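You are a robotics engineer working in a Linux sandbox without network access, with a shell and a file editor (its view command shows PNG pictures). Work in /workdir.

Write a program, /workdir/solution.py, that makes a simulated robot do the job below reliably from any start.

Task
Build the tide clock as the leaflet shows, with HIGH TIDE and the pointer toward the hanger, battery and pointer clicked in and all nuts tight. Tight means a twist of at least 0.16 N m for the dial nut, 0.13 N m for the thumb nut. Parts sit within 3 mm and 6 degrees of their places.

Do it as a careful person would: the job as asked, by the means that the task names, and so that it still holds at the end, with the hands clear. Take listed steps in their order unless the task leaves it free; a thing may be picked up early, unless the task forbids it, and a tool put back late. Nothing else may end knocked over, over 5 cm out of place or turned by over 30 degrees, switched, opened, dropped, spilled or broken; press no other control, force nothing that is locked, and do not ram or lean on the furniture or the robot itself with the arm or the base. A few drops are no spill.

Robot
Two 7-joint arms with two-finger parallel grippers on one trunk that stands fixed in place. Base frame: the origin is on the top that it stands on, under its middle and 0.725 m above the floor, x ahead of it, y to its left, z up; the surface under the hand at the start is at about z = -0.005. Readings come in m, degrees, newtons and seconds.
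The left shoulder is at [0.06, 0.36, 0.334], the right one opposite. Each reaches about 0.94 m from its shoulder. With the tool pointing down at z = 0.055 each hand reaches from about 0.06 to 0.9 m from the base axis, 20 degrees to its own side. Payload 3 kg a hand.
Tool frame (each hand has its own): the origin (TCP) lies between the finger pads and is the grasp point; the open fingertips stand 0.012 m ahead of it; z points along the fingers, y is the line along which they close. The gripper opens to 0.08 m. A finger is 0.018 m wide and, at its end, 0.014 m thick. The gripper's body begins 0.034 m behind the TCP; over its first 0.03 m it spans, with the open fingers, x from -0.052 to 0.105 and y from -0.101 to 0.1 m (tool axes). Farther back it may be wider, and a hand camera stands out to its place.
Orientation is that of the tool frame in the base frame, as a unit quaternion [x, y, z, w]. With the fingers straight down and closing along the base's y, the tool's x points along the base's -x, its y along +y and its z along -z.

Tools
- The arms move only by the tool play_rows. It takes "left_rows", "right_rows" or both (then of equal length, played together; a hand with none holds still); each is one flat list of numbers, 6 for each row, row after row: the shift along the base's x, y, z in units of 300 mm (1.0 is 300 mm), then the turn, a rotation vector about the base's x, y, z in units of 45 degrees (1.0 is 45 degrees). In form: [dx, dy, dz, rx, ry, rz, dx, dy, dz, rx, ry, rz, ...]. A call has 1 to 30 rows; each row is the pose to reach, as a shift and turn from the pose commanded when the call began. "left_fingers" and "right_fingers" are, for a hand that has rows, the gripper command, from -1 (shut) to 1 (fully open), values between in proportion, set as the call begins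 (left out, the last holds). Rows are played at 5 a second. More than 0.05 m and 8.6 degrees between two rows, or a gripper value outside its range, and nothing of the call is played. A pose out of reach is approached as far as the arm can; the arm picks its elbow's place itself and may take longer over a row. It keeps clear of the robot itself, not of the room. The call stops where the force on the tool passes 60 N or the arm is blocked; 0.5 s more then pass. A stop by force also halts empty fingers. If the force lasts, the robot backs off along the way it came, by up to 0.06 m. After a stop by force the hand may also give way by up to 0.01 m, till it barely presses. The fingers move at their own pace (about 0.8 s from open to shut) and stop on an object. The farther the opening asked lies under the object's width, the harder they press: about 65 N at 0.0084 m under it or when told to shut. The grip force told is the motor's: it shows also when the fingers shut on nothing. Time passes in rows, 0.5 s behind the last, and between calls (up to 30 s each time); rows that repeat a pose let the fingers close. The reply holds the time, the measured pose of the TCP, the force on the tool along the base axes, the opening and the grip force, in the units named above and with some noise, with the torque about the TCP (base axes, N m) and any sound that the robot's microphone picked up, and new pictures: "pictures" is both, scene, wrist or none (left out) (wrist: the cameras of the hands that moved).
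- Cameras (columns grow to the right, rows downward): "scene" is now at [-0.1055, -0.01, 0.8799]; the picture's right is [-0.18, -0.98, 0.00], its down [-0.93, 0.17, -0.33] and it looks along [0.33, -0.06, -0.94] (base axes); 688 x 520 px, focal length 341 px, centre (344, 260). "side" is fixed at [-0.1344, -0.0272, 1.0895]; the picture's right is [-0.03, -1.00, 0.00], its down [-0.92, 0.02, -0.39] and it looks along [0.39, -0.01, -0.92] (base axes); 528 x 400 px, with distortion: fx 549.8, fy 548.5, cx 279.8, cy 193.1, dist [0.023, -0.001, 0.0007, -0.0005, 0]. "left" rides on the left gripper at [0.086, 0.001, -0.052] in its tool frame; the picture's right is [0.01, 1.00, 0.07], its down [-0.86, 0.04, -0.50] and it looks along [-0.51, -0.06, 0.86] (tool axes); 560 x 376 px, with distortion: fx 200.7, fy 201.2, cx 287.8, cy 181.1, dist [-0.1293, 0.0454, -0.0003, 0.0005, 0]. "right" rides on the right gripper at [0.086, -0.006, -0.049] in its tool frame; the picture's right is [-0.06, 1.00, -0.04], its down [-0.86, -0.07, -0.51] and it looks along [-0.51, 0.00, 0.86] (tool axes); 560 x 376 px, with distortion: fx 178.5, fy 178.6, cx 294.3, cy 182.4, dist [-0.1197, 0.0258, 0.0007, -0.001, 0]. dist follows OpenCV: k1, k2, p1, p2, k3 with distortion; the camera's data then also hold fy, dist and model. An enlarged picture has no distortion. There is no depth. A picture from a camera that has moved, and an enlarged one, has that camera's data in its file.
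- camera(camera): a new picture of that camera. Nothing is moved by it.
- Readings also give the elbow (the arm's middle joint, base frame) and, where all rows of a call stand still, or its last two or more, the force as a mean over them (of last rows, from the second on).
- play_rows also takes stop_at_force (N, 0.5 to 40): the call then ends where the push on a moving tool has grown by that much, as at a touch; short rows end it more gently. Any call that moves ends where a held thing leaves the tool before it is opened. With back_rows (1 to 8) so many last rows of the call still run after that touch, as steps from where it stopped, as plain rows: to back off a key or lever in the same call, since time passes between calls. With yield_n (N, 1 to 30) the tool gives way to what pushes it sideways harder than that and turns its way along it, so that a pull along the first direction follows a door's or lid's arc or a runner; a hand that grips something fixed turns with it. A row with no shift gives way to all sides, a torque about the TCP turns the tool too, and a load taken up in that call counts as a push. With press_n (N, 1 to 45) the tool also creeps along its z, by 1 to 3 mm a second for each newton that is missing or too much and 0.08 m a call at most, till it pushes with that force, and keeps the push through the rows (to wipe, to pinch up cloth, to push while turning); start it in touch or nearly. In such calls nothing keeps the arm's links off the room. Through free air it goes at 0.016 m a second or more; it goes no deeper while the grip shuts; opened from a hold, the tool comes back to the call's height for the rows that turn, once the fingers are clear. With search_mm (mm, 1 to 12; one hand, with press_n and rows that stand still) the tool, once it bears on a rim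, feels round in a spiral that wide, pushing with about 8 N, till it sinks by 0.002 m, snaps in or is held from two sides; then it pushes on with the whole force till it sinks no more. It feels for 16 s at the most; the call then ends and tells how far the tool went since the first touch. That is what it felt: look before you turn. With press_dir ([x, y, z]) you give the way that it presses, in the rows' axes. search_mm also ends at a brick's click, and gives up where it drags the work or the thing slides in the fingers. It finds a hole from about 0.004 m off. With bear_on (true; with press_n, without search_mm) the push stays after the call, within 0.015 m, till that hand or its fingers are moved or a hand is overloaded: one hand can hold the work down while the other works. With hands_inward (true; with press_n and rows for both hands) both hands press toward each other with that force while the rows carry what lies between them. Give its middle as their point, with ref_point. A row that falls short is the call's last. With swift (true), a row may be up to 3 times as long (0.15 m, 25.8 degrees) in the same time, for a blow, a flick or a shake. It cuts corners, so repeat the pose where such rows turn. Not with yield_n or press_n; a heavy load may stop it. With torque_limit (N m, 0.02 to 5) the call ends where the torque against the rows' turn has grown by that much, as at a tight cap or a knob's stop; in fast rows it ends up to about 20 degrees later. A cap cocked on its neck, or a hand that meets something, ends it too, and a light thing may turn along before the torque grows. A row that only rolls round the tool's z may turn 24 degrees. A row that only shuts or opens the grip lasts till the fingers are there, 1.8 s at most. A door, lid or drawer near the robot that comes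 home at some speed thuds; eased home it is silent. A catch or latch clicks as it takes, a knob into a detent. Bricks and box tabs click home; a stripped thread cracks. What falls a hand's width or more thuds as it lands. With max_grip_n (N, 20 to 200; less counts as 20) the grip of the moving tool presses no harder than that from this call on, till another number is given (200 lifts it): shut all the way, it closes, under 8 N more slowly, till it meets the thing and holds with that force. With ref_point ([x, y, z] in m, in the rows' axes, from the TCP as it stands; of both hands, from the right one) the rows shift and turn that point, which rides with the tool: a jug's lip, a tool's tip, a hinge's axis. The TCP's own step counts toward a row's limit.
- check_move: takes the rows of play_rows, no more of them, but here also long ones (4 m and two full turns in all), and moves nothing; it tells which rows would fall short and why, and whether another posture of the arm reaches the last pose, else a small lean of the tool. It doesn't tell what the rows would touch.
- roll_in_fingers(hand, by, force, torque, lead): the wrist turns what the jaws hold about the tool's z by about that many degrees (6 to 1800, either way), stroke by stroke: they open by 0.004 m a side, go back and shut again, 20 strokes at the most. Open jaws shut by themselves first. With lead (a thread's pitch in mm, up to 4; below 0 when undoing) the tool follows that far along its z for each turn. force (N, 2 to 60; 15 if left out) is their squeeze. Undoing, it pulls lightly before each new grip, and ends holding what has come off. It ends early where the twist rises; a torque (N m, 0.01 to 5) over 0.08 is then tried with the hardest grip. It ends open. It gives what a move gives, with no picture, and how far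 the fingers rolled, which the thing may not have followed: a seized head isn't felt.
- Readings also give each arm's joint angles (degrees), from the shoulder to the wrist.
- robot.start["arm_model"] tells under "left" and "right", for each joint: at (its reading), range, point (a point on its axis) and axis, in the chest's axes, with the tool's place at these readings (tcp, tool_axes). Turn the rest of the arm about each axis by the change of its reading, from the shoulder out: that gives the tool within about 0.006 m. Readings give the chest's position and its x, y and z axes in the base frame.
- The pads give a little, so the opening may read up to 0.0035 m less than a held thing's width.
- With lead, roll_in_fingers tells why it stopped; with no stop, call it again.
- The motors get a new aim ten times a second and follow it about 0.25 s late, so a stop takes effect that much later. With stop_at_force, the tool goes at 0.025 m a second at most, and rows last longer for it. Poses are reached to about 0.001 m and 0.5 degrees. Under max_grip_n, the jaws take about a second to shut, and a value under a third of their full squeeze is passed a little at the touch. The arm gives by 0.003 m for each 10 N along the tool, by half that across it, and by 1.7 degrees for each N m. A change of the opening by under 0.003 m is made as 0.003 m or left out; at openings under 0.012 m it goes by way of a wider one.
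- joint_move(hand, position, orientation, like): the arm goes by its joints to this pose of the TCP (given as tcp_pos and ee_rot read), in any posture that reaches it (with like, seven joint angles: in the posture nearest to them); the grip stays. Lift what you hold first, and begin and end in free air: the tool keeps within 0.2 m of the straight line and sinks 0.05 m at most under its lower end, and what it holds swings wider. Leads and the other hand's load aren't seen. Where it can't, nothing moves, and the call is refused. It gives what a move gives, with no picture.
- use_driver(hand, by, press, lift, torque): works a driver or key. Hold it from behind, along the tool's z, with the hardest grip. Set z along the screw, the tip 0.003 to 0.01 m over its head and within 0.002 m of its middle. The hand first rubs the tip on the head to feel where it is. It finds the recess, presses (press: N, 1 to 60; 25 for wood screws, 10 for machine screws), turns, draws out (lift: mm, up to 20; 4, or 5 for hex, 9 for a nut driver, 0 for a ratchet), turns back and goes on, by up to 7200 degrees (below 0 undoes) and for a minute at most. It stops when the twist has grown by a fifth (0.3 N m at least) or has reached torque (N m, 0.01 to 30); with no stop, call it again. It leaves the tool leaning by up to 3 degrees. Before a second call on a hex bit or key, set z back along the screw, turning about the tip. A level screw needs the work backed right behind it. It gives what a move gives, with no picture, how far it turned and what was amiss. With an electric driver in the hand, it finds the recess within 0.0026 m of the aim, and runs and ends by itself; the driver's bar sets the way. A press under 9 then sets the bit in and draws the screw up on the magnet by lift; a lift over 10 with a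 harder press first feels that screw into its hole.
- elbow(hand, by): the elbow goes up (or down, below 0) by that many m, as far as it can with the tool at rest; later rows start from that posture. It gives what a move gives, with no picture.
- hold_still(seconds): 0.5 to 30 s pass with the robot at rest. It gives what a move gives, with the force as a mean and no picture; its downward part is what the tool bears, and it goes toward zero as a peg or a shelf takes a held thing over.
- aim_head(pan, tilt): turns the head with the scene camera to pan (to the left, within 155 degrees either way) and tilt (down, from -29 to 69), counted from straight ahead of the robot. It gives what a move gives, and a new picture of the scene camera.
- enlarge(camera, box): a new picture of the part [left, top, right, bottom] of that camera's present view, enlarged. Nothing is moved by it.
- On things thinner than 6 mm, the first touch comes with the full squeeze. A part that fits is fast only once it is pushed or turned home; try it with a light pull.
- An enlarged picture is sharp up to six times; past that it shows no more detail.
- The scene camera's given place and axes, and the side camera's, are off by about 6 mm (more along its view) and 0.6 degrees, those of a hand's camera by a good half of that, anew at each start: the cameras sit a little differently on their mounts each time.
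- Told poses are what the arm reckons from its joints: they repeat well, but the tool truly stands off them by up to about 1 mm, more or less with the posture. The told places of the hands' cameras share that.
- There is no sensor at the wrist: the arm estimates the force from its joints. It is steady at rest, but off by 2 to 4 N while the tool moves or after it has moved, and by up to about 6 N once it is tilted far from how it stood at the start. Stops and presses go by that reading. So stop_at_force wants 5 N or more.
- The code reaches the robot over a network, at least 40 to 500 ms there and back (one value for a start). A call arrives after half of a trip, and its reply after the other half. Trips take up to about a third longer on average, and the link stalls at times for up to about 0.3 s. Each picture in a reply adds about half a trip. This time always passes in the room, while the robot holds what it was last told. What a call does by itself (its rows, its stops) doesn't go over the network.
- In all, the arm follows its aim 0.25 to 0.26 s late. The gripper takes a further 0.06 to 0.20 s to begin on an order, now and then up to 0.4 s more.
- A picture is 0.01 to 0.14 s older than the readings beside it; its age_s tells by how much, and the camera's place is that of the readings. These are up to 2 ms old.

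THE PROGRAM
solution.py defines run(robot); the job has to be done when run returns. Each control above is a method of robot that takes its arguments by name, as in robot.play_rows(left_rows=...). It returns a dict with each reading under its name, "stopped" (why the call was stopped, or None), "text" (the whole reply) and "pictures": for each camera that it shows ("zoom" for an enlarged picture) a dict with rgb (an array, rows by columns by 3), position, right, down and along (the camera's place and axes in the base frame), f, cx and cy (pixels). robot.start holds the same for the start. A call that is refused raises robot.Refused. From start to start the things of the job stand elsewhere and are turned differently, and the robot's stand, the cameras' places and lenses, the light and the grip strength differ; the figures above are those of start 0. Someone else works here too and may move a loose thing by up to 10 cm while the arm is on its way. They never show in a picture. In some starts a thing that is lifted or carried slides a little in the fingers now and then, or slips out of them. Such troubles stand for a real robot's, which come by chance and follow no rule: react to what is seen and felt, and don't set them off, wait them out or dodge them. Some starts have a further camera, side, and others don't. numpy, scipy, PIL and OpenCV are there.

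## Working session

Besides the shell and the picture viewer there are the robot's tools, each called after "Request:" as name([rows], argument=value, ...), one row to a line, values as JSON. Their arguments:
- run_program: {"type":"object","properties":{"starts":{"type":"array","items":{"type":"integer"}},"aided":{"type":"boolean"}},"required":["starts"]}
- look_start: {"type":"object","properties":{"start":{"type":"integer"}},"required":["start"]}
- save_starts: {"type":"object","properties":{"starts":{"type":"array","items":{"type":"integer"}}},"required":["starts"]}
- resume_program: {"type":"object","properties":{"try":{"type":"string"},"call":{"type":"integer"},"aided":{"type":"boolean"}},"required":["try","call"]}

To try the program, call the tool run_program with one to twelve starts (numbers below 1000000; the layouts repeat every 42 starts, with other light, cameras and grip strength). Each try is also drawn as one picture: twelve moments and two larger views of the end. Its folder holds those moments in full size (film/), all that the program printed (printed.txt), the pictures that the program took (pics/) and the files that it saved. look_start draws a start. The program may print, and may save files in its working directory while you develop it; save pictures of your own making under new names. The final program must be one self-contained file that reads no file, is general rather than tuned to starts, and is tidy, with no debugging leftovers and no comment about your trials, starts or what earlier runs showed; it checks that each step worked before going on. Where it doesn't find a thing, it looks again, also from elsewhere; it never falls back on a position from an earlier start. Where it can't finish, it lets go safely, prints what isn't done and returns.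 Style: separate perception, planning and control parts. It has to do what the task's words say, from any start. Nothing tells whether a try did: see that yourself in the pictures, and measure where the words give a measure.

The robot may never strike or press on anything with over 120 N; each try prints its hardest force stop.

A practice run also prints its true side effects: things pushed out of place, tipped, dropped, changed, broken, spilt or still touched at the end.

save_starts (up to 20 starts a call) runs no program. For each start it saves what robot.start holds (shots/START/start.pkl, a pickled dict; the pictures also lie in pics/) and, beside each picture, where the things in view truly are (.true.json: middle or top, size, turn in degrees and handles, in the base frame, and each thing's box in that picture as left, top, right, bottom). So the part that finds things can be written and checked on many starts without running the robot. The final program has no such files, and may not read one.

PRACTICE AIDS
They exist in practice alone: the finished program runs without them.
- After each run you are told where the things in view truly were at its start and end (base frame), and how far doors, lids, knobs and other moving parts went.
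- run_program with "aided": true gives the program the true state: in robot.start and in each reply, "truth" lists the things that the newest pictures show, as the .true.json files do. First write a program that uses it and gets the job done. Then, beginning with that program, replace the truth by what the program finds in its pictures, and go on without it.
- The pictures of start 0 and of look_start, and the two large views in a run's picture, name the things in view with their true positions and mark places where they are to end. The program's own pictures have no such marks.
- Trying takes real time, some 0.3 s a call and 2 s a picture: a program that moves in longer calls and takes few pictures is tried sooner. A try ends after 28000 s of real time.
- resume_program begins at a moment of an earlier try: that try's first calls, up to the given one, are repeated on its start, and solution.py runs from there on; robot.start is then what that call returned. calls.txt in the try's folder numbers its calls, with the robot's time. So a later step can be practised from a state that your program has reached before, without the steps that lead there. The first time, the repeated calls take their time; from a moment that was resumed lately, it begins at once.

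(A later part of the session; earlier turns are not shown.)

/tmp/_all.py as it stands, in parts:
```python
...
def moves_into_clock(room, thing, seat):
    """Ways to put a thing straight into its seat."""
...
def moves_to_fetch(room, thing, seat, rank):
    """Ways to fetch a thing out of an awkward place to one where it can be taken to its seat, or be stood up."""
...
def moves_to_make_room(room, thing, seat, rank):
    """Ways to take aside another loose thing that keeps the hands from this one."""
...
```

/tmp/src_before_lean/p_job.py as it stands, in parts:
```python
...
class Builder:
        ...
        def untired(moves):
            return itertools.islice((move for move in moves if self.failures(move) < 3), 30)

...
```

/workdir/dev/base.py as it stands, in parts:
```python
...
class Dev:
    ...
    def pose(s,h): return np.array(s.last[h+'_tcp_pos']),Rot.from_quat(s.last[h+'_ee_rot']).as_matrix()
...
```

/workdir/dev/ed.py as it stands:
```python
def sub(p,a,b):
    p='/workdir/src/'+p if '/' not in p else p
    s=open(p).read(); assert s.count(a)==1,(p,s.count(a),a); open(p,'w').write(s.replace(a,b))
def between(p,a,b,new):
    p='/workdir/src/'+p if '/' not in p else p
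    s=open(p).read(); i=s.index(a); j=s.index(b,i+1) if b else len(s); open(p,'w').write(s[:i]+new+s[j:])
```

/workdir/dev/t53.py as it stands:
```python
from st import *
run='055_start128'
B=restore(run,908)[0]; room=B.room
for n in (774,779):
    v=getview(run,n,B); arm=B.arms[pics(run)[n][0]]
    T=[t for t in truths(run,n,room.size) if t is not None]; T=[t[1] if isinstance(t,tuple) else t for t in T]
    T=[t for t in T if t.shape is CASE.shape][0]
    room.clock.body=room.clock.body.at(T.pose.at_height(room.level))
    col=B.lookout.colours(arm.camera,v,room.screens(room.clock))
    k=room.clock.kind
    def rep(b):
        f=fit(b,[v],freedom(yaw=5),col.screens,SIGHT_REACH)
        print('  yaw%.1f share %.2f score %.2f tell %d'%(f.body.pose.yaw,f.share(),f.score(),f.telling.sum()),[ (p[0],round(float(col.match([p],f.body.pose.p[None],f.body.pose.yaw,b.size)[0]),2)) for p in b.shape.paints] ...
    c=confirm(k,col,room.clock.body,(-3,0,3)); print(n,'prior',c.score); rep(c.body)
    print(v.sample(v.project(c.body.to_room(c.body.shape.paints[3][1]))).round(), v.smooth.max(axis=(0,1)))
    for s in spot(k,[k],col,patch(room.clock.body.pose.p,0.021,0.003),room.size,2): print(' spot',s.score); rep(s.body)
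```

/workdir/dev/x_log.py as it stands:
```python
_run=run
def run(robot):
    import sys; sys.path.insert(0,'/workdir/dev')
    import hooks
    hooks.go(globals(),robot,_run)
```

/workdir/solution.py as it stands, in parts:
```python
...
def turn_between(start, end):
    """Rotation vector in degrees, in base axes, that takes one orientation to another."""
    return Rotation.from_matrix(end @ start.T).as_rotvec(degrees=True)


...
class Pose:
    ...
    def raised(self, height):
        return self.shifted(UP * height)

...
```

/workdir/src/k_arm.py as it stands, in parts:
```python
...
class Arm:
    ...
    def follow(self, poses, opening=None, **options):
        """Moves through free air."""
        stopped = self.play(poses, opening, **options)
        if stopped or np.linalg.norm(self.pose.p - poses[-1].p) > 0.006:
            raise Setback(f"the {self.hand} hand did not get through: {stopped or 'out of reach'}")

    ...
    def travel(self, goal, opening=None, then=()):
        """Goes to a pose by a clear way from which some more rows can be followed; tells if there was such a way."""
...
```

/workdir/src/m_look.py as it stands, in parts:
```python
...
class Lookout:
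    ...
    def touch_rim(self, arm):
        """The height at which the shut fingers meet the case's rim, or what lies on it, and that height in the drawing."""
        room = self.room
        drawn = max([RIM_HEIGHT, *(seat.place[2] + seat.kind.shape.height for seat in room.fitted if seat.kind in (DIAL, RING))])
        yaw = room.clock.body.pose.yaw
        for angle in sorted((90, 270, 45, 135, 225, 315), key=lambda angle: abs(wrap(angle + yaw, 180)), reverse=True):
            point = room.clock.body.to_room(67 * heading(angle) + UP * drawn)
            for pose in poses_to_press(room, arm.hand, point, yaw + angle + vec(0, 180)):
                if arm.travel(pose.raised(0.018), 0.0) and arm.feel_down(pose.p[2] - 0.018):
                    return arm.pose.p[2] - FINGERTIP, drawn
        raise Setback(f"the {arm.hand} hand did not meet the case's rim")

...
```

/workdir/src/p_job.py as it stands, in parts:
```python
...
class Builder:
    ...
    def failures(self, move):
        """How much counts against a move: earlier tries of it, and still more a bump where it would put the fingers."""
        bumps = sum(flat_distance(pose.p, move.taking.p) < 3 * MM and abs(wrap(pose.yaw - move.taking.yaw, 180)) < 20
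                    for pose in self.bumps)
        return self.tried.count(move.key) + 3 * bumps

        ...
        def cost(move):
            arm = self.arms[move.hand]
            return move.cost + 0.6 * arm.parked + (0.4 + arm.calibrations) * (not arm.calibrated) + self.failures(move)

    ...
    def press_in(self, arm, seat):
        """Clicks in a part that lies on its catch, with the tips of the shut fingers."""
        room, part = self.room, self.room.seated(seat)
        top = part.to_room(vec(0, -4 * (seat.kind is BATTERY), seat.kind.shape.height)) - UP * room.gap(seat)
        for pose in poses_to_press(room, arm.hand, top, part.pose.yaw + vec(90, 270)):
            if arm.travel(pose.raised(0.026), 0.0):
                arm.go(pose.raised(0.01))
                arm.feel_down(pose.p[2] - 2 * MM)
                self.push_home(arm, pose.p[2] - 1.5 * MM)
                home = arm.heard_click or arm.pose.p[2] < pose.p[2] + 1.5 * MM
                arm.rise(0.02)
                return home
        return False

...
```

```bash
cd /workdir/dev; cat > e1.py <<'EOF'
from ed import *
between('p_job.py','''        direct = sorted(moves_into_clock(''','''    def within_reach''','''        def untired(moves):
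            return itertools.islice((move for move in moves if self.failures(move) < 5), 30)

        direct = sorted(moves_into_clock(self.room, thing, seat), key=cost)
        yield from (move for move in direct if cost(move) < 4)
        yield from untired(moves_to_fetch(self.room, thing, seat, cost))
        yield from (move for move in direct if cost(move) >= 4)
        yield from untired(moves_to_make_room(self.room, thing, seat, cost))

''')
EOF
python e1.py; cd ..; python build.py dev/x_log.py; awk 'length>130' src/*.py; cd dev; sed -i 's/^for n in (774,779):/room.build_in(SEATS[7],room.seated(SEATS[7]))\nfor n in (774,779):/' t53.py; python t53.py | grep -v "\[\[\|^ \["
```

```text
774 prior 0.7679873290021088
  yaw82.9 share 0.71 score 0.71 tell 44 [('brass', 1.0), ('table', 0.63), ('not table', 1.0), ('polished', 1.0), ('not table', 1.0)]
 spot 0.7677450487682864
  yaw82.9 share 0.71 score 0.71 tell 44 [('brass', 1.0), ('table', 0.63), ('not table', 1.0), ('polished', 1.0), ('not table', 1.0)]
 spot 0.7675008556722757
  yaw82.9 share 0.71 score 0.71 tell 44 [('brass', 1.0), ('table', 0.63), ('not table', 1.0), ('polished', 1.0), ('not table', 1.0)]
779 prior 0.7642385405871802
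  yaw82.9 share 0.72 score 0.72 tell 44 [('brass', 0.96), ('table', 0.69), ('not table', 1.0), ('polished', 1.0), ('not table', 0.91)]
 spot 0.764278083522645
  yaw82.9 share 0.72 score 0.72 tell 44 [('brass', 0.96), ('table', 0.69), ('not table', 1.0), ('polished', 1.0), ('not table', 0.91)]
```

Request:
run_program(starts=[129,130,131,132,133,134,135,136,137,138,139,140], aided=true)

```text
start 129: the program ran to its end; ended at 1237 s after 984 calls; force stops 0; side effects: none; picture: runs/056_start129/film.png
truly, at the start (base frame, m): wooden clock case middle [0.39, 0.033, 0.027], turned -7.0 degrees; clock movement middle [0.1, 0.186, 0.018], turned -112.0 degrees; tide dial middle [0.387, 0.295, -0.001], turned -178.0 degrees; porthole ring middle [0.39, -0.204, 0.003], turned 170.0 degrees; clock battery middle [0.262, 0.244, 0.0], turned -90.0 degrees; dial nut middle [0.163, -0.256, -0.002], turned 17.0 degrees; clock pointer middle [0.325, -0.375, 0.0], turned -162.0 degrees; thumb nut middle [0.218, -0.032, 0.0], turned 66.0 degrees; thumb nut middle [0.235, 0.119, 0.0], turned -59.0 degrees; leaflet middle [0.638, 0.003, 0.12], turned -91.0 degrees
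truly, at the end (base frame, m): wooden clock case middle [0.428, 0.027, 0.027], turned -91.0 degrees; clock movement middle [0.402, 0.027, 0.025], turned -92.0 degrees; tide dial middle [0.406, 0.028, 0.034], turned -90.0 degrees; porthole ring middle [0.406, 0.026, 0.038], turned 89.0 degrees; clock battery middle [0.384, 0.028, 0.019], turned -92.0 degrees; dial nut middle [0.406, 0.027, 0.035], turned 29.0 degrees; clock pointer middle [0.424, 0.027, 0.048], turned -91.0 degrees; thumb nut middle [0.405, -0.045, 0.055], turned 178.0 degrees; thumb nut middle [0.408, 0.099, 0.055], turned 76.0 degrees
[82] Setback: the right hand was stopped on its way up: stopped in row 4 (right hand): the held thing left the tool; the commanded pose is now the measured one
[197] Setback: the right hand was stopped on its way up: stopped in row 4 (right hand): the held thing left the tool; the commanded pose is now the measured one
[984] The tide clock is built.

start 130: the program ran to its end; ended at 1063 s after 886 calls; force stops 0; side effects: none; picture: runs/056_start130/film.png
truly, at the start (base frame, m): wooden clock case middle [0.398, 0.078, 0.03], turned 89.0 degrees; clock movement middle [0.041, 0.113, 0.02], turned 16.0 degrees; tide dial middle [0.366, 0.313, 0.001], turned -157.0 degrees; porthole ring middle [0.532, -0.287, 0.005], turned 163.0 degrees; clock battery middle [0.236, -0.028, 0.002], turned -4.0 degrees; dial nut middle [0.254, -0.295, -0.001], turned -10.0 degrees; clock pointer middle [0.206, 0.261, 0.001], turned -176.0 degrees; thumb nut middle [0.338, -0.051, 0.001], turned -142.0 degrees; thumb nut middle [0.164, 0.038, 0.001], turned 78.0 degrees; leaflet middle [0.608, 0.207, 0.135], turned -81.0 degrees
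truly, at the end (base frame, m): wooden clock case middle [0.38, 0.11, 0.03], turned 50.0 degrees; clock movement middle [0.401, 0.093, 0.027], turned 50.0 degrees; tide dial middle [0.398, 0.096, 0.037], turned 51.0 degrees; porthole ring middle [0.398, 0.096, 0.041], turned -130.0 degrees; clock battery middle [0.415, 0.081, 0.022], turned 50.0 degrees; dial nut middle [0.398, 0.096, 0.038], turned -57.0 degrees; clock pointer middle [0.384, 0.107, 0.051], turned 50.0 degrees; thumb nut middle [0.445, 0.153, 0.059], turned 129.0 degrees; thumb nut middle [0.35, 0.038, 0.059], turned 14.0 degrees
[886] The tide clock is built.

start 131: the program ran to its end; ended at 1060 s after 1019 calls; force stops 0; side effects: none; picture: runs/056_start131/film.png
truly, at the start (base frame, m): wooden clock case middle [0.21, 0.044, 0.025], turned 71.0 degrees; clock movement middle [0.164, 0.17, 0.016], turned 72.0 degrees; tide dial middle [0.422, 0.26, -0.001], turned 159.0 degrees; porthole ring middle [0.406, -0.212, 0.002], turned 27.0 degrees; clock battery middle [0.462, -0.081, 0.0], turned 141.0 degrees; dial nut middle [0.21, -0.278, -0.003], turned 88.0 degrees; clock pointer middle [0.273, 0.315, 0.005], turned 2.0 degrees; thumb nut middle [0.401, 0.092, -0.001], turned -126.0 degrees; thumb nut middle [0.348, 0.014, -0.001], turned -13.0 degrees; leaflet middle [0.642, -0.022, 0.119], turned -91.0 degrees
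truly, at the end (base frame, m): wooden clock case middle [0.197, 0.044, 0.025], turned -55.0 degrees; clock movement middle [0.178, 0.03, 0.022], turned -55.0 degrees; tide dial middle [0.181, 0.032, 0.03], turned -54.0 degrees; porthole ring middle [0.18, 0.031, 0.035], turned -55.0 degrees; clock battery middle [0.164, 0.02, 0.017], turned -55.0 degrees; dial nut middle [0.181, 0.032, 0.032], turned -165.0 degrees; clock pointer middle [0.194, 0.041, 0.043], turned -55.0 degrees; thumb nut middle [0.218, -0.022, 0.05], turned 6.0 degrees; thumb nut middle [0.142, 0.086, 0.05], turned -178.0 degrees
[87] Setback: the right hand did not get through: stopped in row 4 (right hand): the held thing left the tool; the commanded pose is now the measured one
[432] Setback: the right hand did not get through: stopped in row 1 (right hand): the held thing left the tool; the commanded pose is now the measured one
[1019] The tide clock is built.

start 132: the program ran to its end; ended at 1144 s after 898 calls; force stops 0; side effects: none; picture: runs/056_start132/film.png
truly, at the start (base frame, m): wooden clock case middle [0.363, 0.109, 0.025], turned -89.0 degrees; clock movement middle [0.217, 0.443, 0.016], turned -120.0 degrees; tide dial middle [0.462, 0.293, -0.002], turned 159.0 degrees; porthole ring middle [0.365, -0.148, 0.002], turned -168.0 degrees; clock battery middle [0.351, 0.3, -0.001], turned -74.0 degrees; dial nut middle [0.181, -0.193, -0.004], turned -162.0 degrees; clock pointer middle [0.221, -0.002, -0.001], turned 1.0 degrees; thumb nut middle [0.503, -0.013, -0.001], turned -8.0 degrees; thumb nut middle [0.48, 0.031, -0.001], turned 86.0 degrees; leaflet middle [0.667, 0.083, 0.128], turned -100.0 degrees
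truly, at the end (base frame, m): wooden clock case middle [0.378, 0.108, 0.025], turned 138.0 degrees; clock movement middle [0.394, 0.126, 0.022], turned 138.0 degrees; tide dial middle [0.391, 0.123, 0.031], turned 139.0 degrees; porthole ring middle [0.391, 0.124, 0.035], turned 138.0 degrees; clock battery middle [0.406, 0.139, 0.017], turned 138.0 degrees; dial nut middle [0.391, 0.123, 0.032], turned 51.0 degrees; clock pointer middle [0.38, 0.111, 0.045], turned 137.0 degrees; thumb nut middle [0.443, 0.078, 0.051], turned -78.0 degrees; thumb nut middle [0.34, 0.17, 0.051], turned -68.0 degrees
[898] The tide clock is built.

start 133: the program ran to its end; ended at 1322 s after 964 calls; force stops 0; side effects: none; picture: runs/056_start133/film.png
truly, at the start (base frame, m): wooden clock case middle [0.227, 0.098, 0.028], turned -17.0 degrees; clock movement middle [0.382, 0.119, 0.018], turned -26.0 degrees; tide dial middle [0.516, 0.277, -0.001], turned 101.0 degrees; porthole ring middle [0.413, -0.146, 0.002], turned -169.0 degrees; clock battery middle [0.347, 0.283, 0.0], turned -94.0 degrees; dial nut middle [0.424, 0.023, -0.003], turned 74.0 degrees; clock pointer middle [0.186, -0.186, -0.001], turned -29.0 degrees; thumb nut middle [0.379, -0.26, -0.001], turned -92.0 degrees; thumb nut middle [0.495, -0.002, -0.001], turned 161.0 degrees; leaflet middle [0.676, -0.004, 0.123], turned -100.0 degrees
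truly, at the end (base frame, m): wooden clock case middle [0.233, 0.099, 0.028], turned -21.0 degrees; clock movement middle [0.223, 0.075, 0.025], turned -21.0 degrees; tide dial middle [0.225, 0.078, 0.034], turned -22.0 degrees; porthole ring middle [0.225, 0.078, 0.039], turned 158.0 degrees; clock battery middle [0.216, 0.058, 0.019], turned -21.0 degrees; dial nut middle [0.225, 0.079, 0.036], turned 68.0 degrees; clock pointer middle [0.231, 0.096, 0.049], turned -21.0 degrees; thumb nut middle [0.156, 0.105, 0.056], turned -67.0 degrees; thumb nut middle [0.294, 0.052, 0.056], turned 93.0 degrees
[91] Setback: the right hand was stopped on its way up: stopped in row 4 (right hand): the held thing left the tool; the commanded pose is now the measured one
[128] Setback: the right hand was stopped on its way up: stopped in row 3 (right hand): the held thing left the tool; the commanded pose is now the measured one
[212] Setback: the right hand did not get through: stopped in row 14 (right hand): the held thing left the tool; the commanded pose is now the measured one
[500] Setback: the left hand cannot get low enough
[964] The tide clock is built.

start 134: the program ran to its end; ended at 988 s after 915 calls; force stops 0; side effects: none; picture: runs/056_start134/film.png
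truly, at the start (base frame, m): wooden clock case middle [0.369, 0.14, 0.029], turned -71.0 degrees; clock movement middle [0.169, 0.088, 0.02], turned -173.0 degrees; tide dial middle [0.435, 0.384, 0.003], turned 108.0 degrees; porthole ring middle [0.436, -0.09, 0.007], turned -66.0 degrees; clock battery middle [0.432, -0.288, 0.004], turned 118.0 degrees; dial nut middle [0.245, -0.028, 0.002], turned 85.0 degrees; clock pointer middle [0.228, 0.309, 0.01], turned 5.0 degrees; thumb nut middle [0.159, -0.007, 0.004], turned 30.0 degrees; thumb nut middle [0.294, -0.152, 0.004], turned 140.0 degrees; leaflet middle [0.643, 0.127, 0.129], turned -80.0 degrees
truly, at the end (base frame, m): wooden clock case middle [0.376, 0.137, 0.029], turned 167.0 degrees; clock movement middle [0.381, 0.16, 0.026], turned 167.0 degrees; tide dial middle [0.38, 0.156, 0.035], turned 167.0 degrees; porthole ring middle [0.38, 0.156, 0.039], turned 166.0 degrees; clock battery middle [0.385, 0.176, 0.021], turned 167.0 degrees; dial nut middle [0.381, 0.156, 0.036], turned 70.0 degrees; clock pointer middle [0.377, 0.141, 0.047], turned 167.0 degrees; thumb nut middle [0.444, 0.141, 0.054], turned 80.0 degrees; thumb nut middle [0.317, 0.171, 0.054], turned 73.0 degrees
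[153] Setback: the dial is no longer under the hand
[915] The tide clock is built.

start 135: the program ran to its end; ended at 960 s after 856 calls; force stops 0; side effects: none; picture: runs/056_start135/film.png
truly, at the start (base frame, m): wooden clock case middle [0.38, 0.096, 0.031], turned -82.0 degrees; clock movement middle [0.205, -0.112, 0.022], turned 21.0 degrees; tide dial middle [0.437, -0.127, 0.004], turned 106.0 degrees; porthole ring middle [0.309, 0.371, 0.008], turned 70.0 degrees; clock battery middle [0.143, 0.207, 0.005], turned -114.0 degrees; dial nut middle [0.168, 0.2, 0.003], turned -16.0 degrees; clock pointer middle [0.155, 0.012, 0.005], turned -74.0 degrees; thumb nut middle [0.217, 0.08, 0.005], turned 49.0 degrees; thumb nut middle [0.197, -0.216, 0.005], turned 60.0 degrees; leaflet middle [0.618, 0.136, 0.133], turned -82.0 degrees
truly, at the end (base frame, m): wooden clock case middle [0.341, 0.094, 0.031], turned -157.0 degrees; clock movement middle [0.332, 0.118, 0.029], turned -158.0 degrees; tide dial middle [0.333, 0.115, 0.037], turned -157.0 degrees; porthole ring middle [0.333, 0.114, 0.042], turned 22.0 degrees; clock battery middle [0.325, 0.134, 0.023], turned -158.0 degrees; dial nut middle [0.333, 0.114, 0.039], turned -118.0 degrees; clock pointer middle [0.34, 0.099, 0.051], turned -157.0 degrees; thumb nut middle [0.397, 0.141, 0.058], turned 85.0 degrees; thumb nut middle [0.269, 0.087, 0.058], turned -66.0 degrees
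[55] Setback: the left hand did not get through: stopped in row 3 (left hand): the held thing left the tool; the commanded pose is now the measured one
[454] Setback: the ring is no longer under the hand
[856] The tide clock is built.

start 136: the program ran to its end; ended at 1427 s after 900 calls; force stops 0; side effects: none; picture: runs/056_start136/film.png
truly, at the start (base frame, m): wooden clock case middle [0.298, -0.148, 0.031], turned 148.0 degrees; clock movement middle [0.135, 0.171, 0.021], turned -165.0 degrees; tide dial middle [0.407, -0.434, 0.003], turned 0.0 degrees; porthole ring middle [0.402, 0.057, 0.006], turned 148.0 degrees; clock battery middle [0.236, 0.065, 0.003], turned -69.0 degrees; dial nut middle [0.488, -0.117, 0.001], turned 19.0 degrees; clock pointer middle [0.47, -0.177, 0.003], turned 143.0 degrees; thumb nut middle [0.173, -0.359, 0.003], turned 89.0 degrees; thumb nut middle [0.32, -0.316, 0.003], turned -171.0 degrees; leaflet middle [0.637, -0.071, 0.139], turned -88.0 degrees
truly, at the end (base frame, m): wooden clock case middle [0.306, -0.151, 0.031], turned 48.0 degrees; clock movement middle [0.325, -0.168, 0.028], turned 47.0 degrees; tide dial middle [0.323, -0.166, 0.037], turned 48.0 degrees; porthole ring middle [0.322, -0.165, 0.042], turned 48.0 degrees; clock battery middle [0.338, -0.18, 0.022], turned 48.0 degrees; dial nut middle [0.322, -0.166, 0.038], turned 83.0 degrees; clock pointer middle [0.309, -0.154, 0.051], turned 47.0 degrees; thumb nut middle [0.274, -0.219, 0.058], turned 87.0 degrees; thumb nut middle [0.37, -0.112, 0.058], turned 54.0 degrees
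[131] Setback: the right hand did not get through: stopped in row 12 (right hand): the held thing left the tool; the commanded pose is now the measured one
[258] Setback: row 1 steps farther than a row can; nothing moved
[900] The tide clock is built.

start 137: the program ran to its end; ended at 1054 s after 792 calls; force stops 0; side effects: none; picture: runs/056_start137/film.png
truly, at the start (base frame, m): wooden clock case middle [0.377, -0.006, 0.026], turned 91.0 degrees; clock movement middle [0.181, 0.13, 0.016], turned 58.0 degrees; tide dial middle [0.391, -0.227, -0.003], turned 88.0 degrees; porthole ring middle [0.492, 0.249, 0.001], turned 8.0 degrees; clock battery middle [0.256, -0.221, -0.002], turned -36.0 degrees; dial nut middle [0.36, -0.505, -0.005], turned 30.0 degrees; clock pointer middle [0.347, 0.177, -0.003], turned -174.0 degrees; thumb nut middle [0.265, -0.391, -0.003], turned 23.0 degrees; thumb nut middle [0.531, -0.356, -0.003], turned -68.0 degrees; leaflet middle [0.65, -0.086, 0.128], turned -91.0 degrees
truly, at the end (base frame, m): wooden clock case middle [0.377, -0.001, 0.026], turned 92.0 degrees; clock movement middle [0.404, 0.0, 0.023], turned 92.0 degrees; tide dial middle [0.4, 0.0, 0.032], turned 94.0 degrees; porthole ring middle [0.4, -0.001, 0.037], turned 92.0 degrees; clock battery middle [0.422, 0.001, 0.017], turned 92.0 degrees; dial nut middle [0.4, 0.0, 0.034], turned -10.0 degrees; clock pointer middle [0.382, -0.001, 0.047], turned 93.0 degrees; thumb nut middle [0.397, 0.074, 0.054], turned -67.0 degrees; thumb nut middle [0.402, -0.074, 0.054], turned -148.0 degrees
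[792] The tide clock is built.

start 138: the program ran to its end; ended at 1187 s after 858 calls; force stops 0; side effects: none; picture: runs/056_start138/film.png
truly, at the start (base frame, m): wooden clock case middle [0.401, 0.068, 0.027], turned -123.0 degrees; clock movement middle [0.207, -0.089, 0.018], turned 54.0 degrees; tide dial middle [0.448, -0.334, 0.0], turned -164.0 degrees; porthole ring middle [0.415, 0.32, 0.003], turned 178.0 degrees; clock battery middle [0.198, 0.198, 0.001], turned -103.0 degrees; dial nut middle [0.182, -0.223, -0.002], turned 108.0 degrees; clock pointer middle [0.263, -0.399, 0.0], turned -147.0 degrees; thumb nut middle [0.457, -0.148, 0.0], turned -17.0 degrees; thumb nut middle [0.276, -0.257, 0.0], turned 126.0 degrees; leaflet middle [0.646, 0.01, 0.134], turned -90.0 degrees
truly, at the end (base frame, m): wooden clock case middle [0.402, 0.08, 0.027], turned 127.0 degrees; clock movement middle [0.421, 0.095, 0.024], turned 127.0 degrees; tide dial middle [0.418, 0.093, 0.032], turned 128.0 degrees; porthole ring middle [0.418, 0.093, 0.037], turned 127.0 degrees; clock battery middle [0.434, 0.105, 0.019], turned 127.0 degrees; dial nut middle [0.418, 0.093, 0.034], turned -141.0 degrees; clock pointer middle [0.404, 0.083, 0.046], turned 127.0 degrees; thumb nut middle [0.377, 0.147, 0.053], turned 80.0 degrees; thumb nut middle [0.46, 0.038, 0.053], turned -59.0 degrees
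[858] The tide clock is built.

start 139: the program ran to its end; ended at 1194 s after 1026 calls; force stops 0; side effects: none; picture: runs/056_start139/film.png
truly, at the start (base frame, m): wooden clock case middle [0.397, 0.042, 0.028], turned -158.0 degrees; clock movement middle [0.239, -0.158, 0.019], turned -130.0 degrees; tide dial middle [0.411, 0.227, 0.002], turned 118.0 degrees; porthole ring middle [0.411, -0.288, 0.005], turned -152.0 degrees; clock battery middle [0.279, 0.202, 0.009], turned -87.0 degrees; dial nut middle [0.151, -0.272, 0.0], turned -98.0 degrees; clock pointer middle [0.231, -0.298, 0.002], turned 88.0 degrees; thumb nut middle [0.426, -0.097, 0.002], turned -29.0 degrees; thumb nut middle [0.283, -0.243, 0.002], turned 84.0 degrees; leaflet middle [0.634, 0.0, 0.12], turned -85.0 degrees
truly, at the end (base frame, m): wooden clock case middle [0.399, 0.056, 0.028], turned 95.0 degrees; clock movement middle [0.423, 0.058, 0.025], turned 94.0 degrees; tide dial middle [0.418, 0.058, 0.034], turned 95.0 degrees; porthole ring middle [0.42, 0.057, 0.038], turned 94.0 degrees; clock battery middle [0.439, 0.059, 0.02], turned 95.0 degrees; dial nut middle [0.419, 0.057, 0.035], turned 110.0 degrees; clock pointer middle [0.402, 0.056, 0.047], turned 94.0 degrees; thumb nut middle [0.414, 0.124, 0.053], turned 43.0 degrees; thumb nut middle [0.424, -0.009, 0.053], turned -142.0 degrees
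[1026] The tide clock is built.

start 140: the program ran to its end; ended at 1229 s after 868 calls; force stops 0; side effects: none; picture: runs/056_start140/film.png
truly, at the start (base frame, m): wooden clock case middle [0.389, 0.033, 0.027], turned -82.0 degrees; clock movement middle [0.175, 0.174, 0.018], turned 33.0 degrees; tide dial middle [0.426, 0.289, 0.001], turned 169.0 degrees; porthole ring middle [0.4, -0.21, 0.005], turned -85.0 degrees; clock battery middle [0.247, 0.295, 0.008], turned -88.0 degrees; dial nut middle [0.088, -0.146, 0.0], turned -95.0 degrees; clock pointer middle [0.247, -0.252, 0.002], turned -53.0 degrees; thumb nut middle [0.213, -0.045, 0.002], turned 94.0 degrees; thumb nut middle [0.227, 0.033, 0.002], turned 27.0 degrees; leaflet middle [0.622, 0.009, 0.126], turned -88.0 degrees
truly, at the end (base frame, m): wooden clock case middle [0.407, 0.049, 0.027], turned 175.0 degrees; clock movement middle [0.41, 0.073, 0.024], turned 175.0 degrees; tide dial middle [0.409, 0.069, 0.032], turned 176.0 degrees; porthole ring middle [0.409, 0.07, 0.037], turned 175.0 degrees; clock battery middle [0.411, 0.089, 0.019], turned 175.0 degrees; dial nut middle [0.409, 0.069, 0.034], turned 161.0 degrees; clock pointer middle [0.408, 0.053, 0.045], turned 175.0 degrees; thumb nut middle [0.474, 0.063, 0.052], turned 77.0 degrees; thumb nut middle [0.344, 0.075, 0.052], turned -148.0 degrees
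[868] The tide clock is built.
```

```bash
cd /workdir; W=210 ./lf 056_start136 248 260; echo; W=170 ./lf 056_start133 474 502 | cut -c1-170
```

```text
248  460   . l 6 [473.0 188.9 95.4] F [1.0 -1.8 -0.7] Tz -0.18 w15.6 
249  461   . elbow l 0 [473.0 188.7 95.4] F [1.2 -1.9 -0.5] Tz -0.18 w15.6 left hand out of reach, : row 1
250  463   . l 7 [473.1 188.7 96.1] F [1.5 -0.2 -0.9] Tz -0.06 w15.6 
251  464   . elbow l 0 [473.0 189.1 95.4] F [1.3 -0.8 -0.7] Tz -0.02 w15.6 left hand out of reach, : row 1
252  467   . l 7 [472.9 188.5 95.7] F [2.1 -2.3 -0.9] Tz 0.01 w15.6 
253  468   . elbow l 0 [472.9 188.6 95.8] F [2.1 -2.6 -1.0] Tz 0.03 w15.6 left hand out of reach, : row 1
254  470   . l 7 [472.9 188.6 95.2] F [0.3 -0.2 -2.3] Tz 0.03 w15.6 
255  472   . elbow l 0 [472.9 189.0 95.0] F [0.5 -0.3 -2.2] Tz 0.05 w15.6 left hand out of reach, : row 1
256  474   . l 7 [471.5 188.7 94.6] F [1.3 -0.9 -0.8] Tz 0.04 w15.6 left hand out of reach, : row 7 (row 7: joint 6, 7 at its end (1 is at the shoulder); short by 0.002 m and 7.0 degrees)
257  475   . elbow l 0 [471.5 188.8 94.5] F [1.5 -1.0 -0.6] Tz 0.04 w15.6 left hand out of reach, : row 1
258  475   . REFUSED play_rows row 1 steps farther than a row can; nothing moved
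258  475 PRINT Setback: row 1 steps farther than a row can; nothing moved
258  475 >> free_hands  real664
259  477   . l 1 [470.8 188.9 100.7] F [1.3 -1.5 -2.0] Tz -0.05 w15.6 left hand out of reach, : row 1 (row 1: joint 6, 7 at its end (1 is at the shoulder); short by 0.009 m and 0.0 degrees)
259  477 >> set_down   real665
260  478   . elbow l 0 [470.7 188.9 100.7] F [1.2 -1.6 -2.1] Tz -0.03 w15.6 left hand out of reach, : row 1

474  667   . check left ok
475  670   . l 12 [256.1 94.5 206.5] F [-1.5 -1.6 2.5] Tz 0.25 w0.0 
476  670   find_again True case [220.0 78.5 -0.0] yaw-20.0 sc0.72 ERR[-3.3 1.6 8.0] y-0.0
476  670 >> study  case     real1036
477  670   . check left ok
478  677   . l 13 [218.5 74.6 127.0] F [-0.2 -0.4 2.4] Tz 0.35 w0.0 
479  677   find_again True case [226.1 76.5 -0.0] yaw-18.6 sc0.50 ERR[2.8 -0.4 8.0] y1.4
479  677 >> study  case     real1045
480  677   . check left ok
481  684   . l 5 [205.8 69.1 214.8] F [-1.0 -0.7 0.5] Tz 0.17 w0.0 
482  684   find_again True case [226.6 78.8 -0.0] yaw-20.0 sc0.75 ERR[3.2 1.9 8.0] y0.0
482  684 >> study  case     real1051
483  684   . check left ok
484  688   . l 9 [179.5 70.1 113.3] F [-1.4 0.4 3.8] Tz 0.2 w0.0 
485  688   find_again True case [225.5 75.8 -0.0] yaw-20.0 sc0.70 ERR[2.1 -1.1 8.0] y0.0
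486  688   . check left ok
487  696   . l 10 [247.9 143.8 88.7] F [-1.6 -1.4 2.2] Tz 0.43 w0.0 
488  697   . l 1 [247.9 144.2 73.5] F [-1.8 -0.1 2.3] Tz 0.4 w0.0 left hand out of reach, : row 1 (row 1: meet the robot's body; short by 0.003 m and 0.0 degrees)
489  699   . l 27 [248.4 144.4 72.8] F [-2.4 -0.2 2.2] Tz 0.44 w0.0 left hand out of reach, : row 3 (row 3: meet the robot's body; short by 0.004 m and 0.0 degrees)
490  700   . l 26 [248.4 144.4 72.8] F [-2.5 -0.2 2.2] Tz 0.44 w0.0 left hand out of reach, : row 3 (row 3: meet the robot's body; short by 0.004 m and 0.0 degrees)
491  702   . l 26 [248.4 144.4 72.8] F [-2.4 -0.2 2.3] Tz 0.43 w0.0 left hand out of reach, : row 3 (row 3: meet the robot's body; short by 0.004 m and 0.0 degrees)
492  703   . l 26 [248.4 144.4 72.8] F [-2.4 -0.2 2.2] Tz 0.44 w0.0 left hand out of reach, : row 3 (row 3: meet the robot's body; short by 0.004 m and 0.0 degrees)
493  704   . l 26 [248.4 144.4 72.8] F [-2.4 -0.2 2.3] Tz 0.44 w0.0 left hand out of reach, : row 3 (row 3: meet the robot's body; short by 0.004 m and 0.0 degrees)
494  706   . l 26 [248.4 144.4 72.8] F [-2.3 -0.2 2.3] Tz 0.45 w0.0 left hand out of reach, : row 3 (row 3: meet the robot's body; short by 0.004 m and 0.0 degrees)
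495  707   . l 26 [248.4 144.4 72.8] F [-2.3 -0.1 2.2] Tz 0.44 w0.0 left hand out of reach, : row 3 (row 3: meet the robot's body; short by 0.004 m and 0.0 degrees)
496  708   . l 26 [248.4 144.4 72.8] F [-2.3 -0.2 2.3] Tz 0.45 w0.0 left hand out of reach, : row 3 (row 3: meet the robot's body; short by 0.004 m and 0.0 degrees)
497  710   . l 26 [248.4 144.4 72.8] F [-2.3 -0.1 2.3] Tz 0.44 w0.0 left hand out of reach, : row 3 (row 3: meet the robot's body; short by 0.004 m and 0.0 degrees)
498  711   . l 26 [248.4 144.4 72.8] F [-2.3 -0.2 2.3] Tz 0.45 w0.0 left hand out of reach, : row 3 (row 3: meet the robot's body; short by 0.004 m and 0.0 degrees)
499  712   . l 26 [248.4 144.4 72.8] F [-2.3 -0.1 2.3] Tz 0.45 w0.0 left hand out of reach, : row 3 (row 3: meet the robot's body; short by 0.004 m and 0.0 degrees)
500  714   . l 26 [248.4 144.4 72.8] F [-2.4 -0.1 2.3] Tz 0.44 w0.0 left hand out of reach, : row 3 (row 3: meet the robot's body; short by 0.004 m and 0.0 degrees)
500  714   calib left [0.0 0.0 0.0] [0. 0. 0. 0. 0.] size1.0693 level-7.5 ['0.25', '0.19', '0.42', '0.70', '0.68', '0.72', '0.73', '0.70'] ERR[0.6 0.0 0.3] y0.0
500  714 PRINT Setback: the left hand cannot get low enough
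500  714 >> free_hands  real1078
501  715   . l 1 [248.4 144.4 72.8] F [-2.3 -0.2 2.2] Tz 0.45 w0.0 
502  716   . l 1 [248.4 144.4 72.8] F [-2.3 -0.2 2.3] Tz 0.44 w25.0 
```

```bash
cd /workdir; cat > tg <<'EOF'
#!/bin/bash
# the turning rows while tightening
awk '/>> tighten/{on=1; print prev2; print} /= tighten/{on=0; print} / \. play_/{prev=$0} /= watch_turning/{prev2=prev " => " $NF; if(on) print prev2}' runs/$1/log.txt | sed 's/ q \[[^]]*\]//; s/ \. play_//' | cut -c1-130
EOF
chmod +x tg; ./tg 056_start137; ./tg 056_start133
```

```text
314  458   r 1 [400.2 -5.6 45.1] F [-1.3 -3.5 6.0] Tz 0.43 w17.7  => -0.44
315  458 >> tighten dial nut real735
317  460   r 1 [400.2 -5.7 45.1] F [-1.9 -5.0 3.9] Tz 0.4 w18.0  => 0.43
321  464   r 1 [400.3 -6.9 45.1] F [1.3 -2.1 5.8] Tz 0.26 w18.0  => 0.18
329  473   r 1 [400.5 -6.2 43.8] F [0.2 0.4 4.9] Tz 0.29 w17.3  => 2.24
331  474   r 1 [400.4 -6.7 43.6] F [-0.4 0.6 0.7] Tz 0.62 w17.5  => 1.05
334  477   r 1 [401.0 -6.4 43.3] F [-0.1 0.5 4.0] Tz 0.37 w18.0  => 0.02
336  479   r 1 [400.9 -6.5 43.1] F [-2.1 -0.1 5.5] Tz 0.41 w18.5  => -0.01
337  479   = tighten True
564  776   l 1 [396.1 72.5 65.5] F [-0.3 2.1 6.7] Tz 0.0 w20.3  => -0.13
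565  776 >> tighten first thumb nut real1275
566  778   l 1 [396.1 72.5 65.4] F [0.3 0.2 4.8] Tz 0.23 w20.3  => 0.15
568  779   l 1 [396.1 72.5 65.4] F [-0.1 -0.6 1.6] Tz 0.47 w20.3  => 0.08
572  783   l 1 [396.0 72.3 65.4] F [-0.3 0.5 8.1] Tz 0.49 w20.5  => 0.06
574  785   l 1 [395.8 72.2 65.0] F [2.0 -3.4 7.6] Tz 0.44 w21.5  => 0.19
577  787   l 1 [395.8 72.4 64.5] F [0.2 1.8 6.4] Tz 0.32 w21.5  => -0.91
583  796   l 1 [395.5 72.7 65.3] F [0.4 3.2 9.1] Tz -0.03 w21.0  => 0.59
584  796   = tighten True
759 1020   r 1 [403.6 -74.9 65.3] F [1.3 -2.3 1.3] Tz 0.66 w20.8  => 0.09
760 1020 >> tighten second thumb nut real1808
761 1021   r 1 [403.8 -74.7 65.1] F [0.1 1.5 1.8] Tz 0.7 w21.5  => -0.02
764 1024   r 1 [404.0 -74.6 64.9] F [0.4 -0.8 2.3] Tz 0.36 w21.5  => -0.03
770 1031   r 1 [404.9 -75.5 66.0] F [2.7 -4.6 4.3] Tz 0.27 w20.8  => 0.16
772 1033   r 1 [404.8 -75.8 65.7] F [1.2 -4.2 4.4] Tz 0.7 w20.3  => 0.05
774 1035   r 1 [403.9 -75.3 65.7] F [0.9 -7.3 3.4] Tz 0.85 w21.3  => 0.60
775 1035   = tighten True
311  487   r 6 [222.3 76.1 48.7] F [-3.4 -2.9 1.1] Tz -0.13 w17.2  => 0.51
312  487 >> tighten dial nut real687
317  496   r 1 [222.3 76.5 49.1] F [-1.3 -0.2 2.5] Tz 0.0 w17.2  => 0.13
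320  499   r 1 [222.2 76.6 48.8] F [-1.6 -2.2 6.3] Tz -0.09 w17.2  => -0.12
322  500   r 1 [222.3 76.5 48.8] F [-1.5 -1.8 6.7] Tz -0.1 w17.2  => -0.02
324  502   r 1 [222.3 76.5 48.8] F [-1.7 -2.1 6.6] Tz 0.11 w17.2  => 0.03
326  504   r 1 [222.3 76.4 48.7] F [-2.4 -2.2 5.8] Tz -0.05 w17.2  => 0.08
328  505   r 1 [222.3 76.4 48.7] F [-2.3 -1.8 6.4] Tz 0.03 w17.2  => -0.01
329  505   = tighten False
435  624   r 1 [222.6 76.9 45.0] F [0.3 -0.7 2.0] Tz 0.47 w17.9  => 1.32
436  624 >> tighten dial nut real966
438  626   r 1 [223.0 76.8 44.7] F [1.1 -1.5 5.5] Tz 0.16 w18.2  => 1.28
441  629   r 1 [223.3 76.6 44.5] F [1.9 -0.3 5.1] Tz 0.2 w17.9  => -0.58
447  638   r 1 [223.4 77.7 45.3] F [-3.0 0.2 4.6] Tz 0.11 w17.2  => -0.98
449  640   r 1 [223.7 77.3 45.1] F [-0.6 2.0 2.1] Tz 0.39 w17.4  => 2.25
452  642   r 1 [223.5 77.2 44.9] F [-0.3 -2.1 6.2] Tz 0.31 w18.2  => -0.05
454  644   r 1 [223.8 77.5 44.5] F [-0.3 1.5 5.6] Tz 0.08 w18.2  => 0.13
455  644   = tighten True
724 1036   l 1 [294.2 52.0 67.2] F [-2.9 0.4 4.5] Tz 0.45 w20.3  => -0.03
725 1036 >> tighten first thumb nut real1596
726 1038   l 1 [294.3 52.0 67.2] F [-0.3 1.4 6.9] Tz 0.32 w20.0  => 0.05
728 1040   l 1 [294.3 52.1 67.1] F [-0.5 0.0 6.4] Tz 0.39 w20.0  => 0.10
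730 1042   l 1 [294.4 52.1 67.1] F [2.1 -1.2 5.6] Tz 0.35 w20.0  => -0.03
732 1044   l 1 [294.4 52.2 67.0] F [-2.5 0.2 6.9] Tz 0.37 w20.0  => -0.10
738 1052   l 1 [294.8 52.2 67.5] F [-1.2 1.6 8.2] Tz 0.39 w20.3  => -0.15
740 1054   l 1 [294.9 52.0 67.1] F [-0.8 0.0 2.1] Tz 0.7 w20.3  => 0.02
741 1054   = tighten False
742 1056   l 1 [294.9 51.9 66.7] F [-2.9 -1.2 7.0] Tz 0.54 w21.1  => 0.04
743 1056 >> tighten first thumb nut real1647
745 1058   l 1 [294.6 52.5 66.5] F [-1.0 1.9 6.8] Tz 0.45 w21.6  => 0.11
747 1060   l 1 [294.6 52.7 66.3] F [-1.0 0.1 1.2] Tz 0.43 w21.3  => 0.15
753 1067   l 1 [294.9 52.1 67.2] F [0.1 2.2 5.3] Tz 0.2 w20.3  => -0.48
756 1070   l 1 [295.0 52.3 66.6] F [-0.8 2.4 10.0] Tz 0.67 w20.5  => 0.07
758 1072   l 1 [295.0 52.2 66.1] F [0.7 0.6 5.3] Tz 0.6 w21.3  => -0.02
765 1080   l 1 [295.3 52.2 66.6] F [-1.8 1.3 7.4] Tz 0.4 w21.6  => 0.13
766 1080   = tighten True
925 1280   r 1 [156.7 105.3 67.0] F [-0.7 -3.6 5.0] Tz 0.37 w21.3  => 0.10
926 1280 >> tighten second thumb nut real2137
928 1283   r 1 [156.8 104.9 66.7] F [-0.8 -2.0 2.7] Tz 0.07 w21.6  => 0.06
930 1285   r 1 [156.8 104.7 66.4] F [-0.9 -2.1 3.2] Tz 0.04 w21.1  => 0.00
936 1292   r 1 [156.2 105.6 67.6] F [-3.8 1.3 4.3] Tz 0.16 w20.3  => 0.01
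938 1294   r 1 [156.1 105.7 67.2] F [-3.0 1.7 3.5] Tz 0.33 w20.8  => 0.49
940 1296   r 1 [156.2 105.6 67.0] F [-5.2 -0.3 1.9] Tz 0.25 w21.3  => -0.21
943 1298   r 1 [157.0 106.1 66.5] F [-1.6 1.6 3.6] Tz 0.16 w21.3  => -0.20
944 1298   = tighten True
```

```bash
cd /workdir/dev; cat > e1.py <<'EOF'
from ed import *
sub('k_arm.py','''        if stopped or np.linalg.norm(self.pose.p - poses[-1].p) > 0.006:
''','''        askew = np.linalg.norm(turn_between(self.pose.R, poses[-1].R)) > 3
        if stopped or askew or np.linalg.norm(self.pose.p - poses[-1].p) > 0.006:
''')
sub('m_look.py','''arm.travel(pose.raised(0.018), 0.0) and''','''arm.travel(pose.raised(0.018), 0.0, [pose.raised(-0.005)]) and''')
sub('p_job.py','''            if arm.travel(pose.raised(0.026), 0.0):''','''            if arm.travel(pose.raised(0.026), 0.0, [pose]):''')
EOF
python e1.py; cd ..; grep -h "short by" runs/05[0-6]_*/log.txt | grep "play_" | grep -o "short by [0-9.]* m and [0-9.]* degrees" | sort | uniq -c | sort -rn | head -20; python build.py; awk 'length>130' solution.py; wc solution.py; grep -n "open(\|import \|print(" solution.py; cp solution.py dev/final_a.py
```

```text
     13 short by 0.004 m and 0.0 degrees
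     12 short by 0.003 m and 0.0 degrees
      9 short by 0.011 m and 0.0 degrees
      3 short by 0.002 m and 7.0 degrees
      3 short by 0.002 m and 4.0 degrees
      3 short by 0.002 m and 12.0 degrees
      2 short by 0.012 m and 0.0 degrees
      2 short by 0.011 m and 1.0 degrees
      1 short by 0.016 m and 0.0 degrees
      1 short by 0.012 m and 1.0 degrees
      1 short by 0.01 m and 0.0 degrees
      1 short by 0.009 m and 0.0 degrees
      1 short by 0.002 m and 8.0 degrees
      1 short by 0.002 m and 20.0 degrees
      1 short by 0.002 m and 19.0 degrees
      1 short by 0.002 m and 18.0 degrees
      1 short by 0.002 m and 16.0 degrees
  2759  15834 134443 solution.py
6:import itertools
7:import math
8:from collections import Counter
9:from copy import copy
10:from dataclasses import dataclass, field, replace
11:from functools import cached_property, lru_cache
13:import cv2
14:import numpy as np
15:from scipy.spatial.transform import Rotation
2738:                print(f"Setback: {setback}")
2759:    print("Not done: " + ", ".join(seat.name for seat in undone) if undone else "The tide clock is built.")
```

```bash
cd /workdir; grep "short by" runs/05[0-6]_*/log.txt | grep "play_" | grep -v "and [01].0 degrees" | sed 's/ F \[.*w[0-9.]* q/ q/; s/out of reach, approached as far as the arm can//' | cut -c1-250
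```

```text
runs/050_start71/log.txt:314  387   . play_ l 7 [159.7 96.2 48.1] q [-80, -7, 163, 171, 45, 3, -208] left hand : row 7 (row 7: joint 3, 4, 7 at its end (1 is at the shoulder); short by 0.002 m and 18.0 degrees)
runs/050_start71/log.txt:323  399   . play_ l 6 [158.9 95.9 48.5] q [-82, -7, 163, 172, 36, 3, -208] left hand : row 6 (row 6: joint 3, 4, 7 at its end (1 is at the shoulder); short by 0.002 m and 12.0 degrees)
runs/050_start71/log.txt:332  411   . play_ l 6 [159.3 95.6 47.9] q [-85, -7, 165, 172, 33, 2, -210] left hand : row 6 (row 6: joint 3, 4, 7 at its end (1 is at the shoulder); short by 0.002 m and 7.0 degrees)
runs/050_start71/log.txt:341  423   . play_ l 6 [158.8 95.0 46.0] q [-84, -7, 163, 173, 27, 2, -209] left hand : row 6 (row 6: joint 3, 4, 7 at its end (1 is at the shoulder); short by 0.002 m and 4.0 degrees)
runs/051_start71/log.txt:308  352   . play_ l 6 [158.4 97.1 49.0] q [-81, -7, 163, 172, 43, 2, -208] left hand : row 6 (row 6: joint 3, 4, 7 at its end (1 is at the shoulder); short by 0.002 m and 16.0 degrees)
runs/051_start71/log.txt:317  364   . play_ l 6 [158.6 96.1 50.1] q [-83, -6, 162, 173, 31, 2, -208] left hand : row 6 (row 6: joint 3, 4, 7 at its end (1 is at the shoulder); short by 0.002 m and 8.0 degrees)
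runs/051_start71/log.txt:326  376   . play_ l 6 [158.6 95.2 48.3] q [-85, -7, 164, 173, 26, 2, -209] left hand : row 6 (row 6: joint 3, 4, 7 at its end (1 is at the shoulder); short by 0.002 m and 4.0 degrees)
runs/053_start113/log.txt:259  334   . play_ l 6 [159.7 96.3 48.0] q [-80, -8, 163, 171, 45, 3, -208] left hand : row 6 (row 6: joint 3, 7 at its end (1 is at the shoulder); short by 0.002 m and 19.0 degrees)
runs/053_start113/log.txt:268  347   . play_ l 6 [159.3 95.5 49.1] q [-81, -7, 162, 172, 36, 2, -208] left hand : row 6 (row 6: joint 3, 4, 7 at its end (1 is at the shoulder); short by 0.002 m and 12.0 degrees)
runs/053_start155/log.txt:312  432   . play_ l 6 [158.8 95.6 48.2] q [-81, -8, 165, 171, 48, 3, -209] left hand : row 6 (row 6: joint 3, 7 at its end (1 is at the shoulder); short by 0.002 m and 20.0 degrees)
runs/053_start155/log.txt:321  445   . play_ l 6 [158.6 95.3 49.2] q [-83, -7, 164, 172, 38, 2, -209] left hand : row 6 (row 6: joint 3, 4, 7 at its end (1 is at the shoulder); short by 0.002 m and 12.0 degrees)
runs/053_start155/log.txt:330  459   . play_ l 6 [158.6 94.7 47.8] q [-84, -7, 165, 172, 34, 2, -210] left hand : row 6 (row 6: joint 3, 4, 7 at its end (1 is at the shoulder); short by 0.002 m and 7.0 degrees)
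runs/053_start155/log.txt:357  498   . play_ l 6 [158.4 92.6 46.8] q [-85, -7, 164, 172, 28, 2, -209] left hand : row 6 (row 6: joint 3, 4, 7 at its end (1 is at the shoulder); short by 0.002 m and 4.0 degrees)
runs/056_start136/log.txt:256  474   . play_ l 7 [471.5 188.7 94.6] q [-8, 30, 6, 134, -106, -33, 119] left hand : row 7 (row 7: joint 6, 7 at its end (1 is at the shoulder); short by 0.002 m and 7.0 degrees)
```

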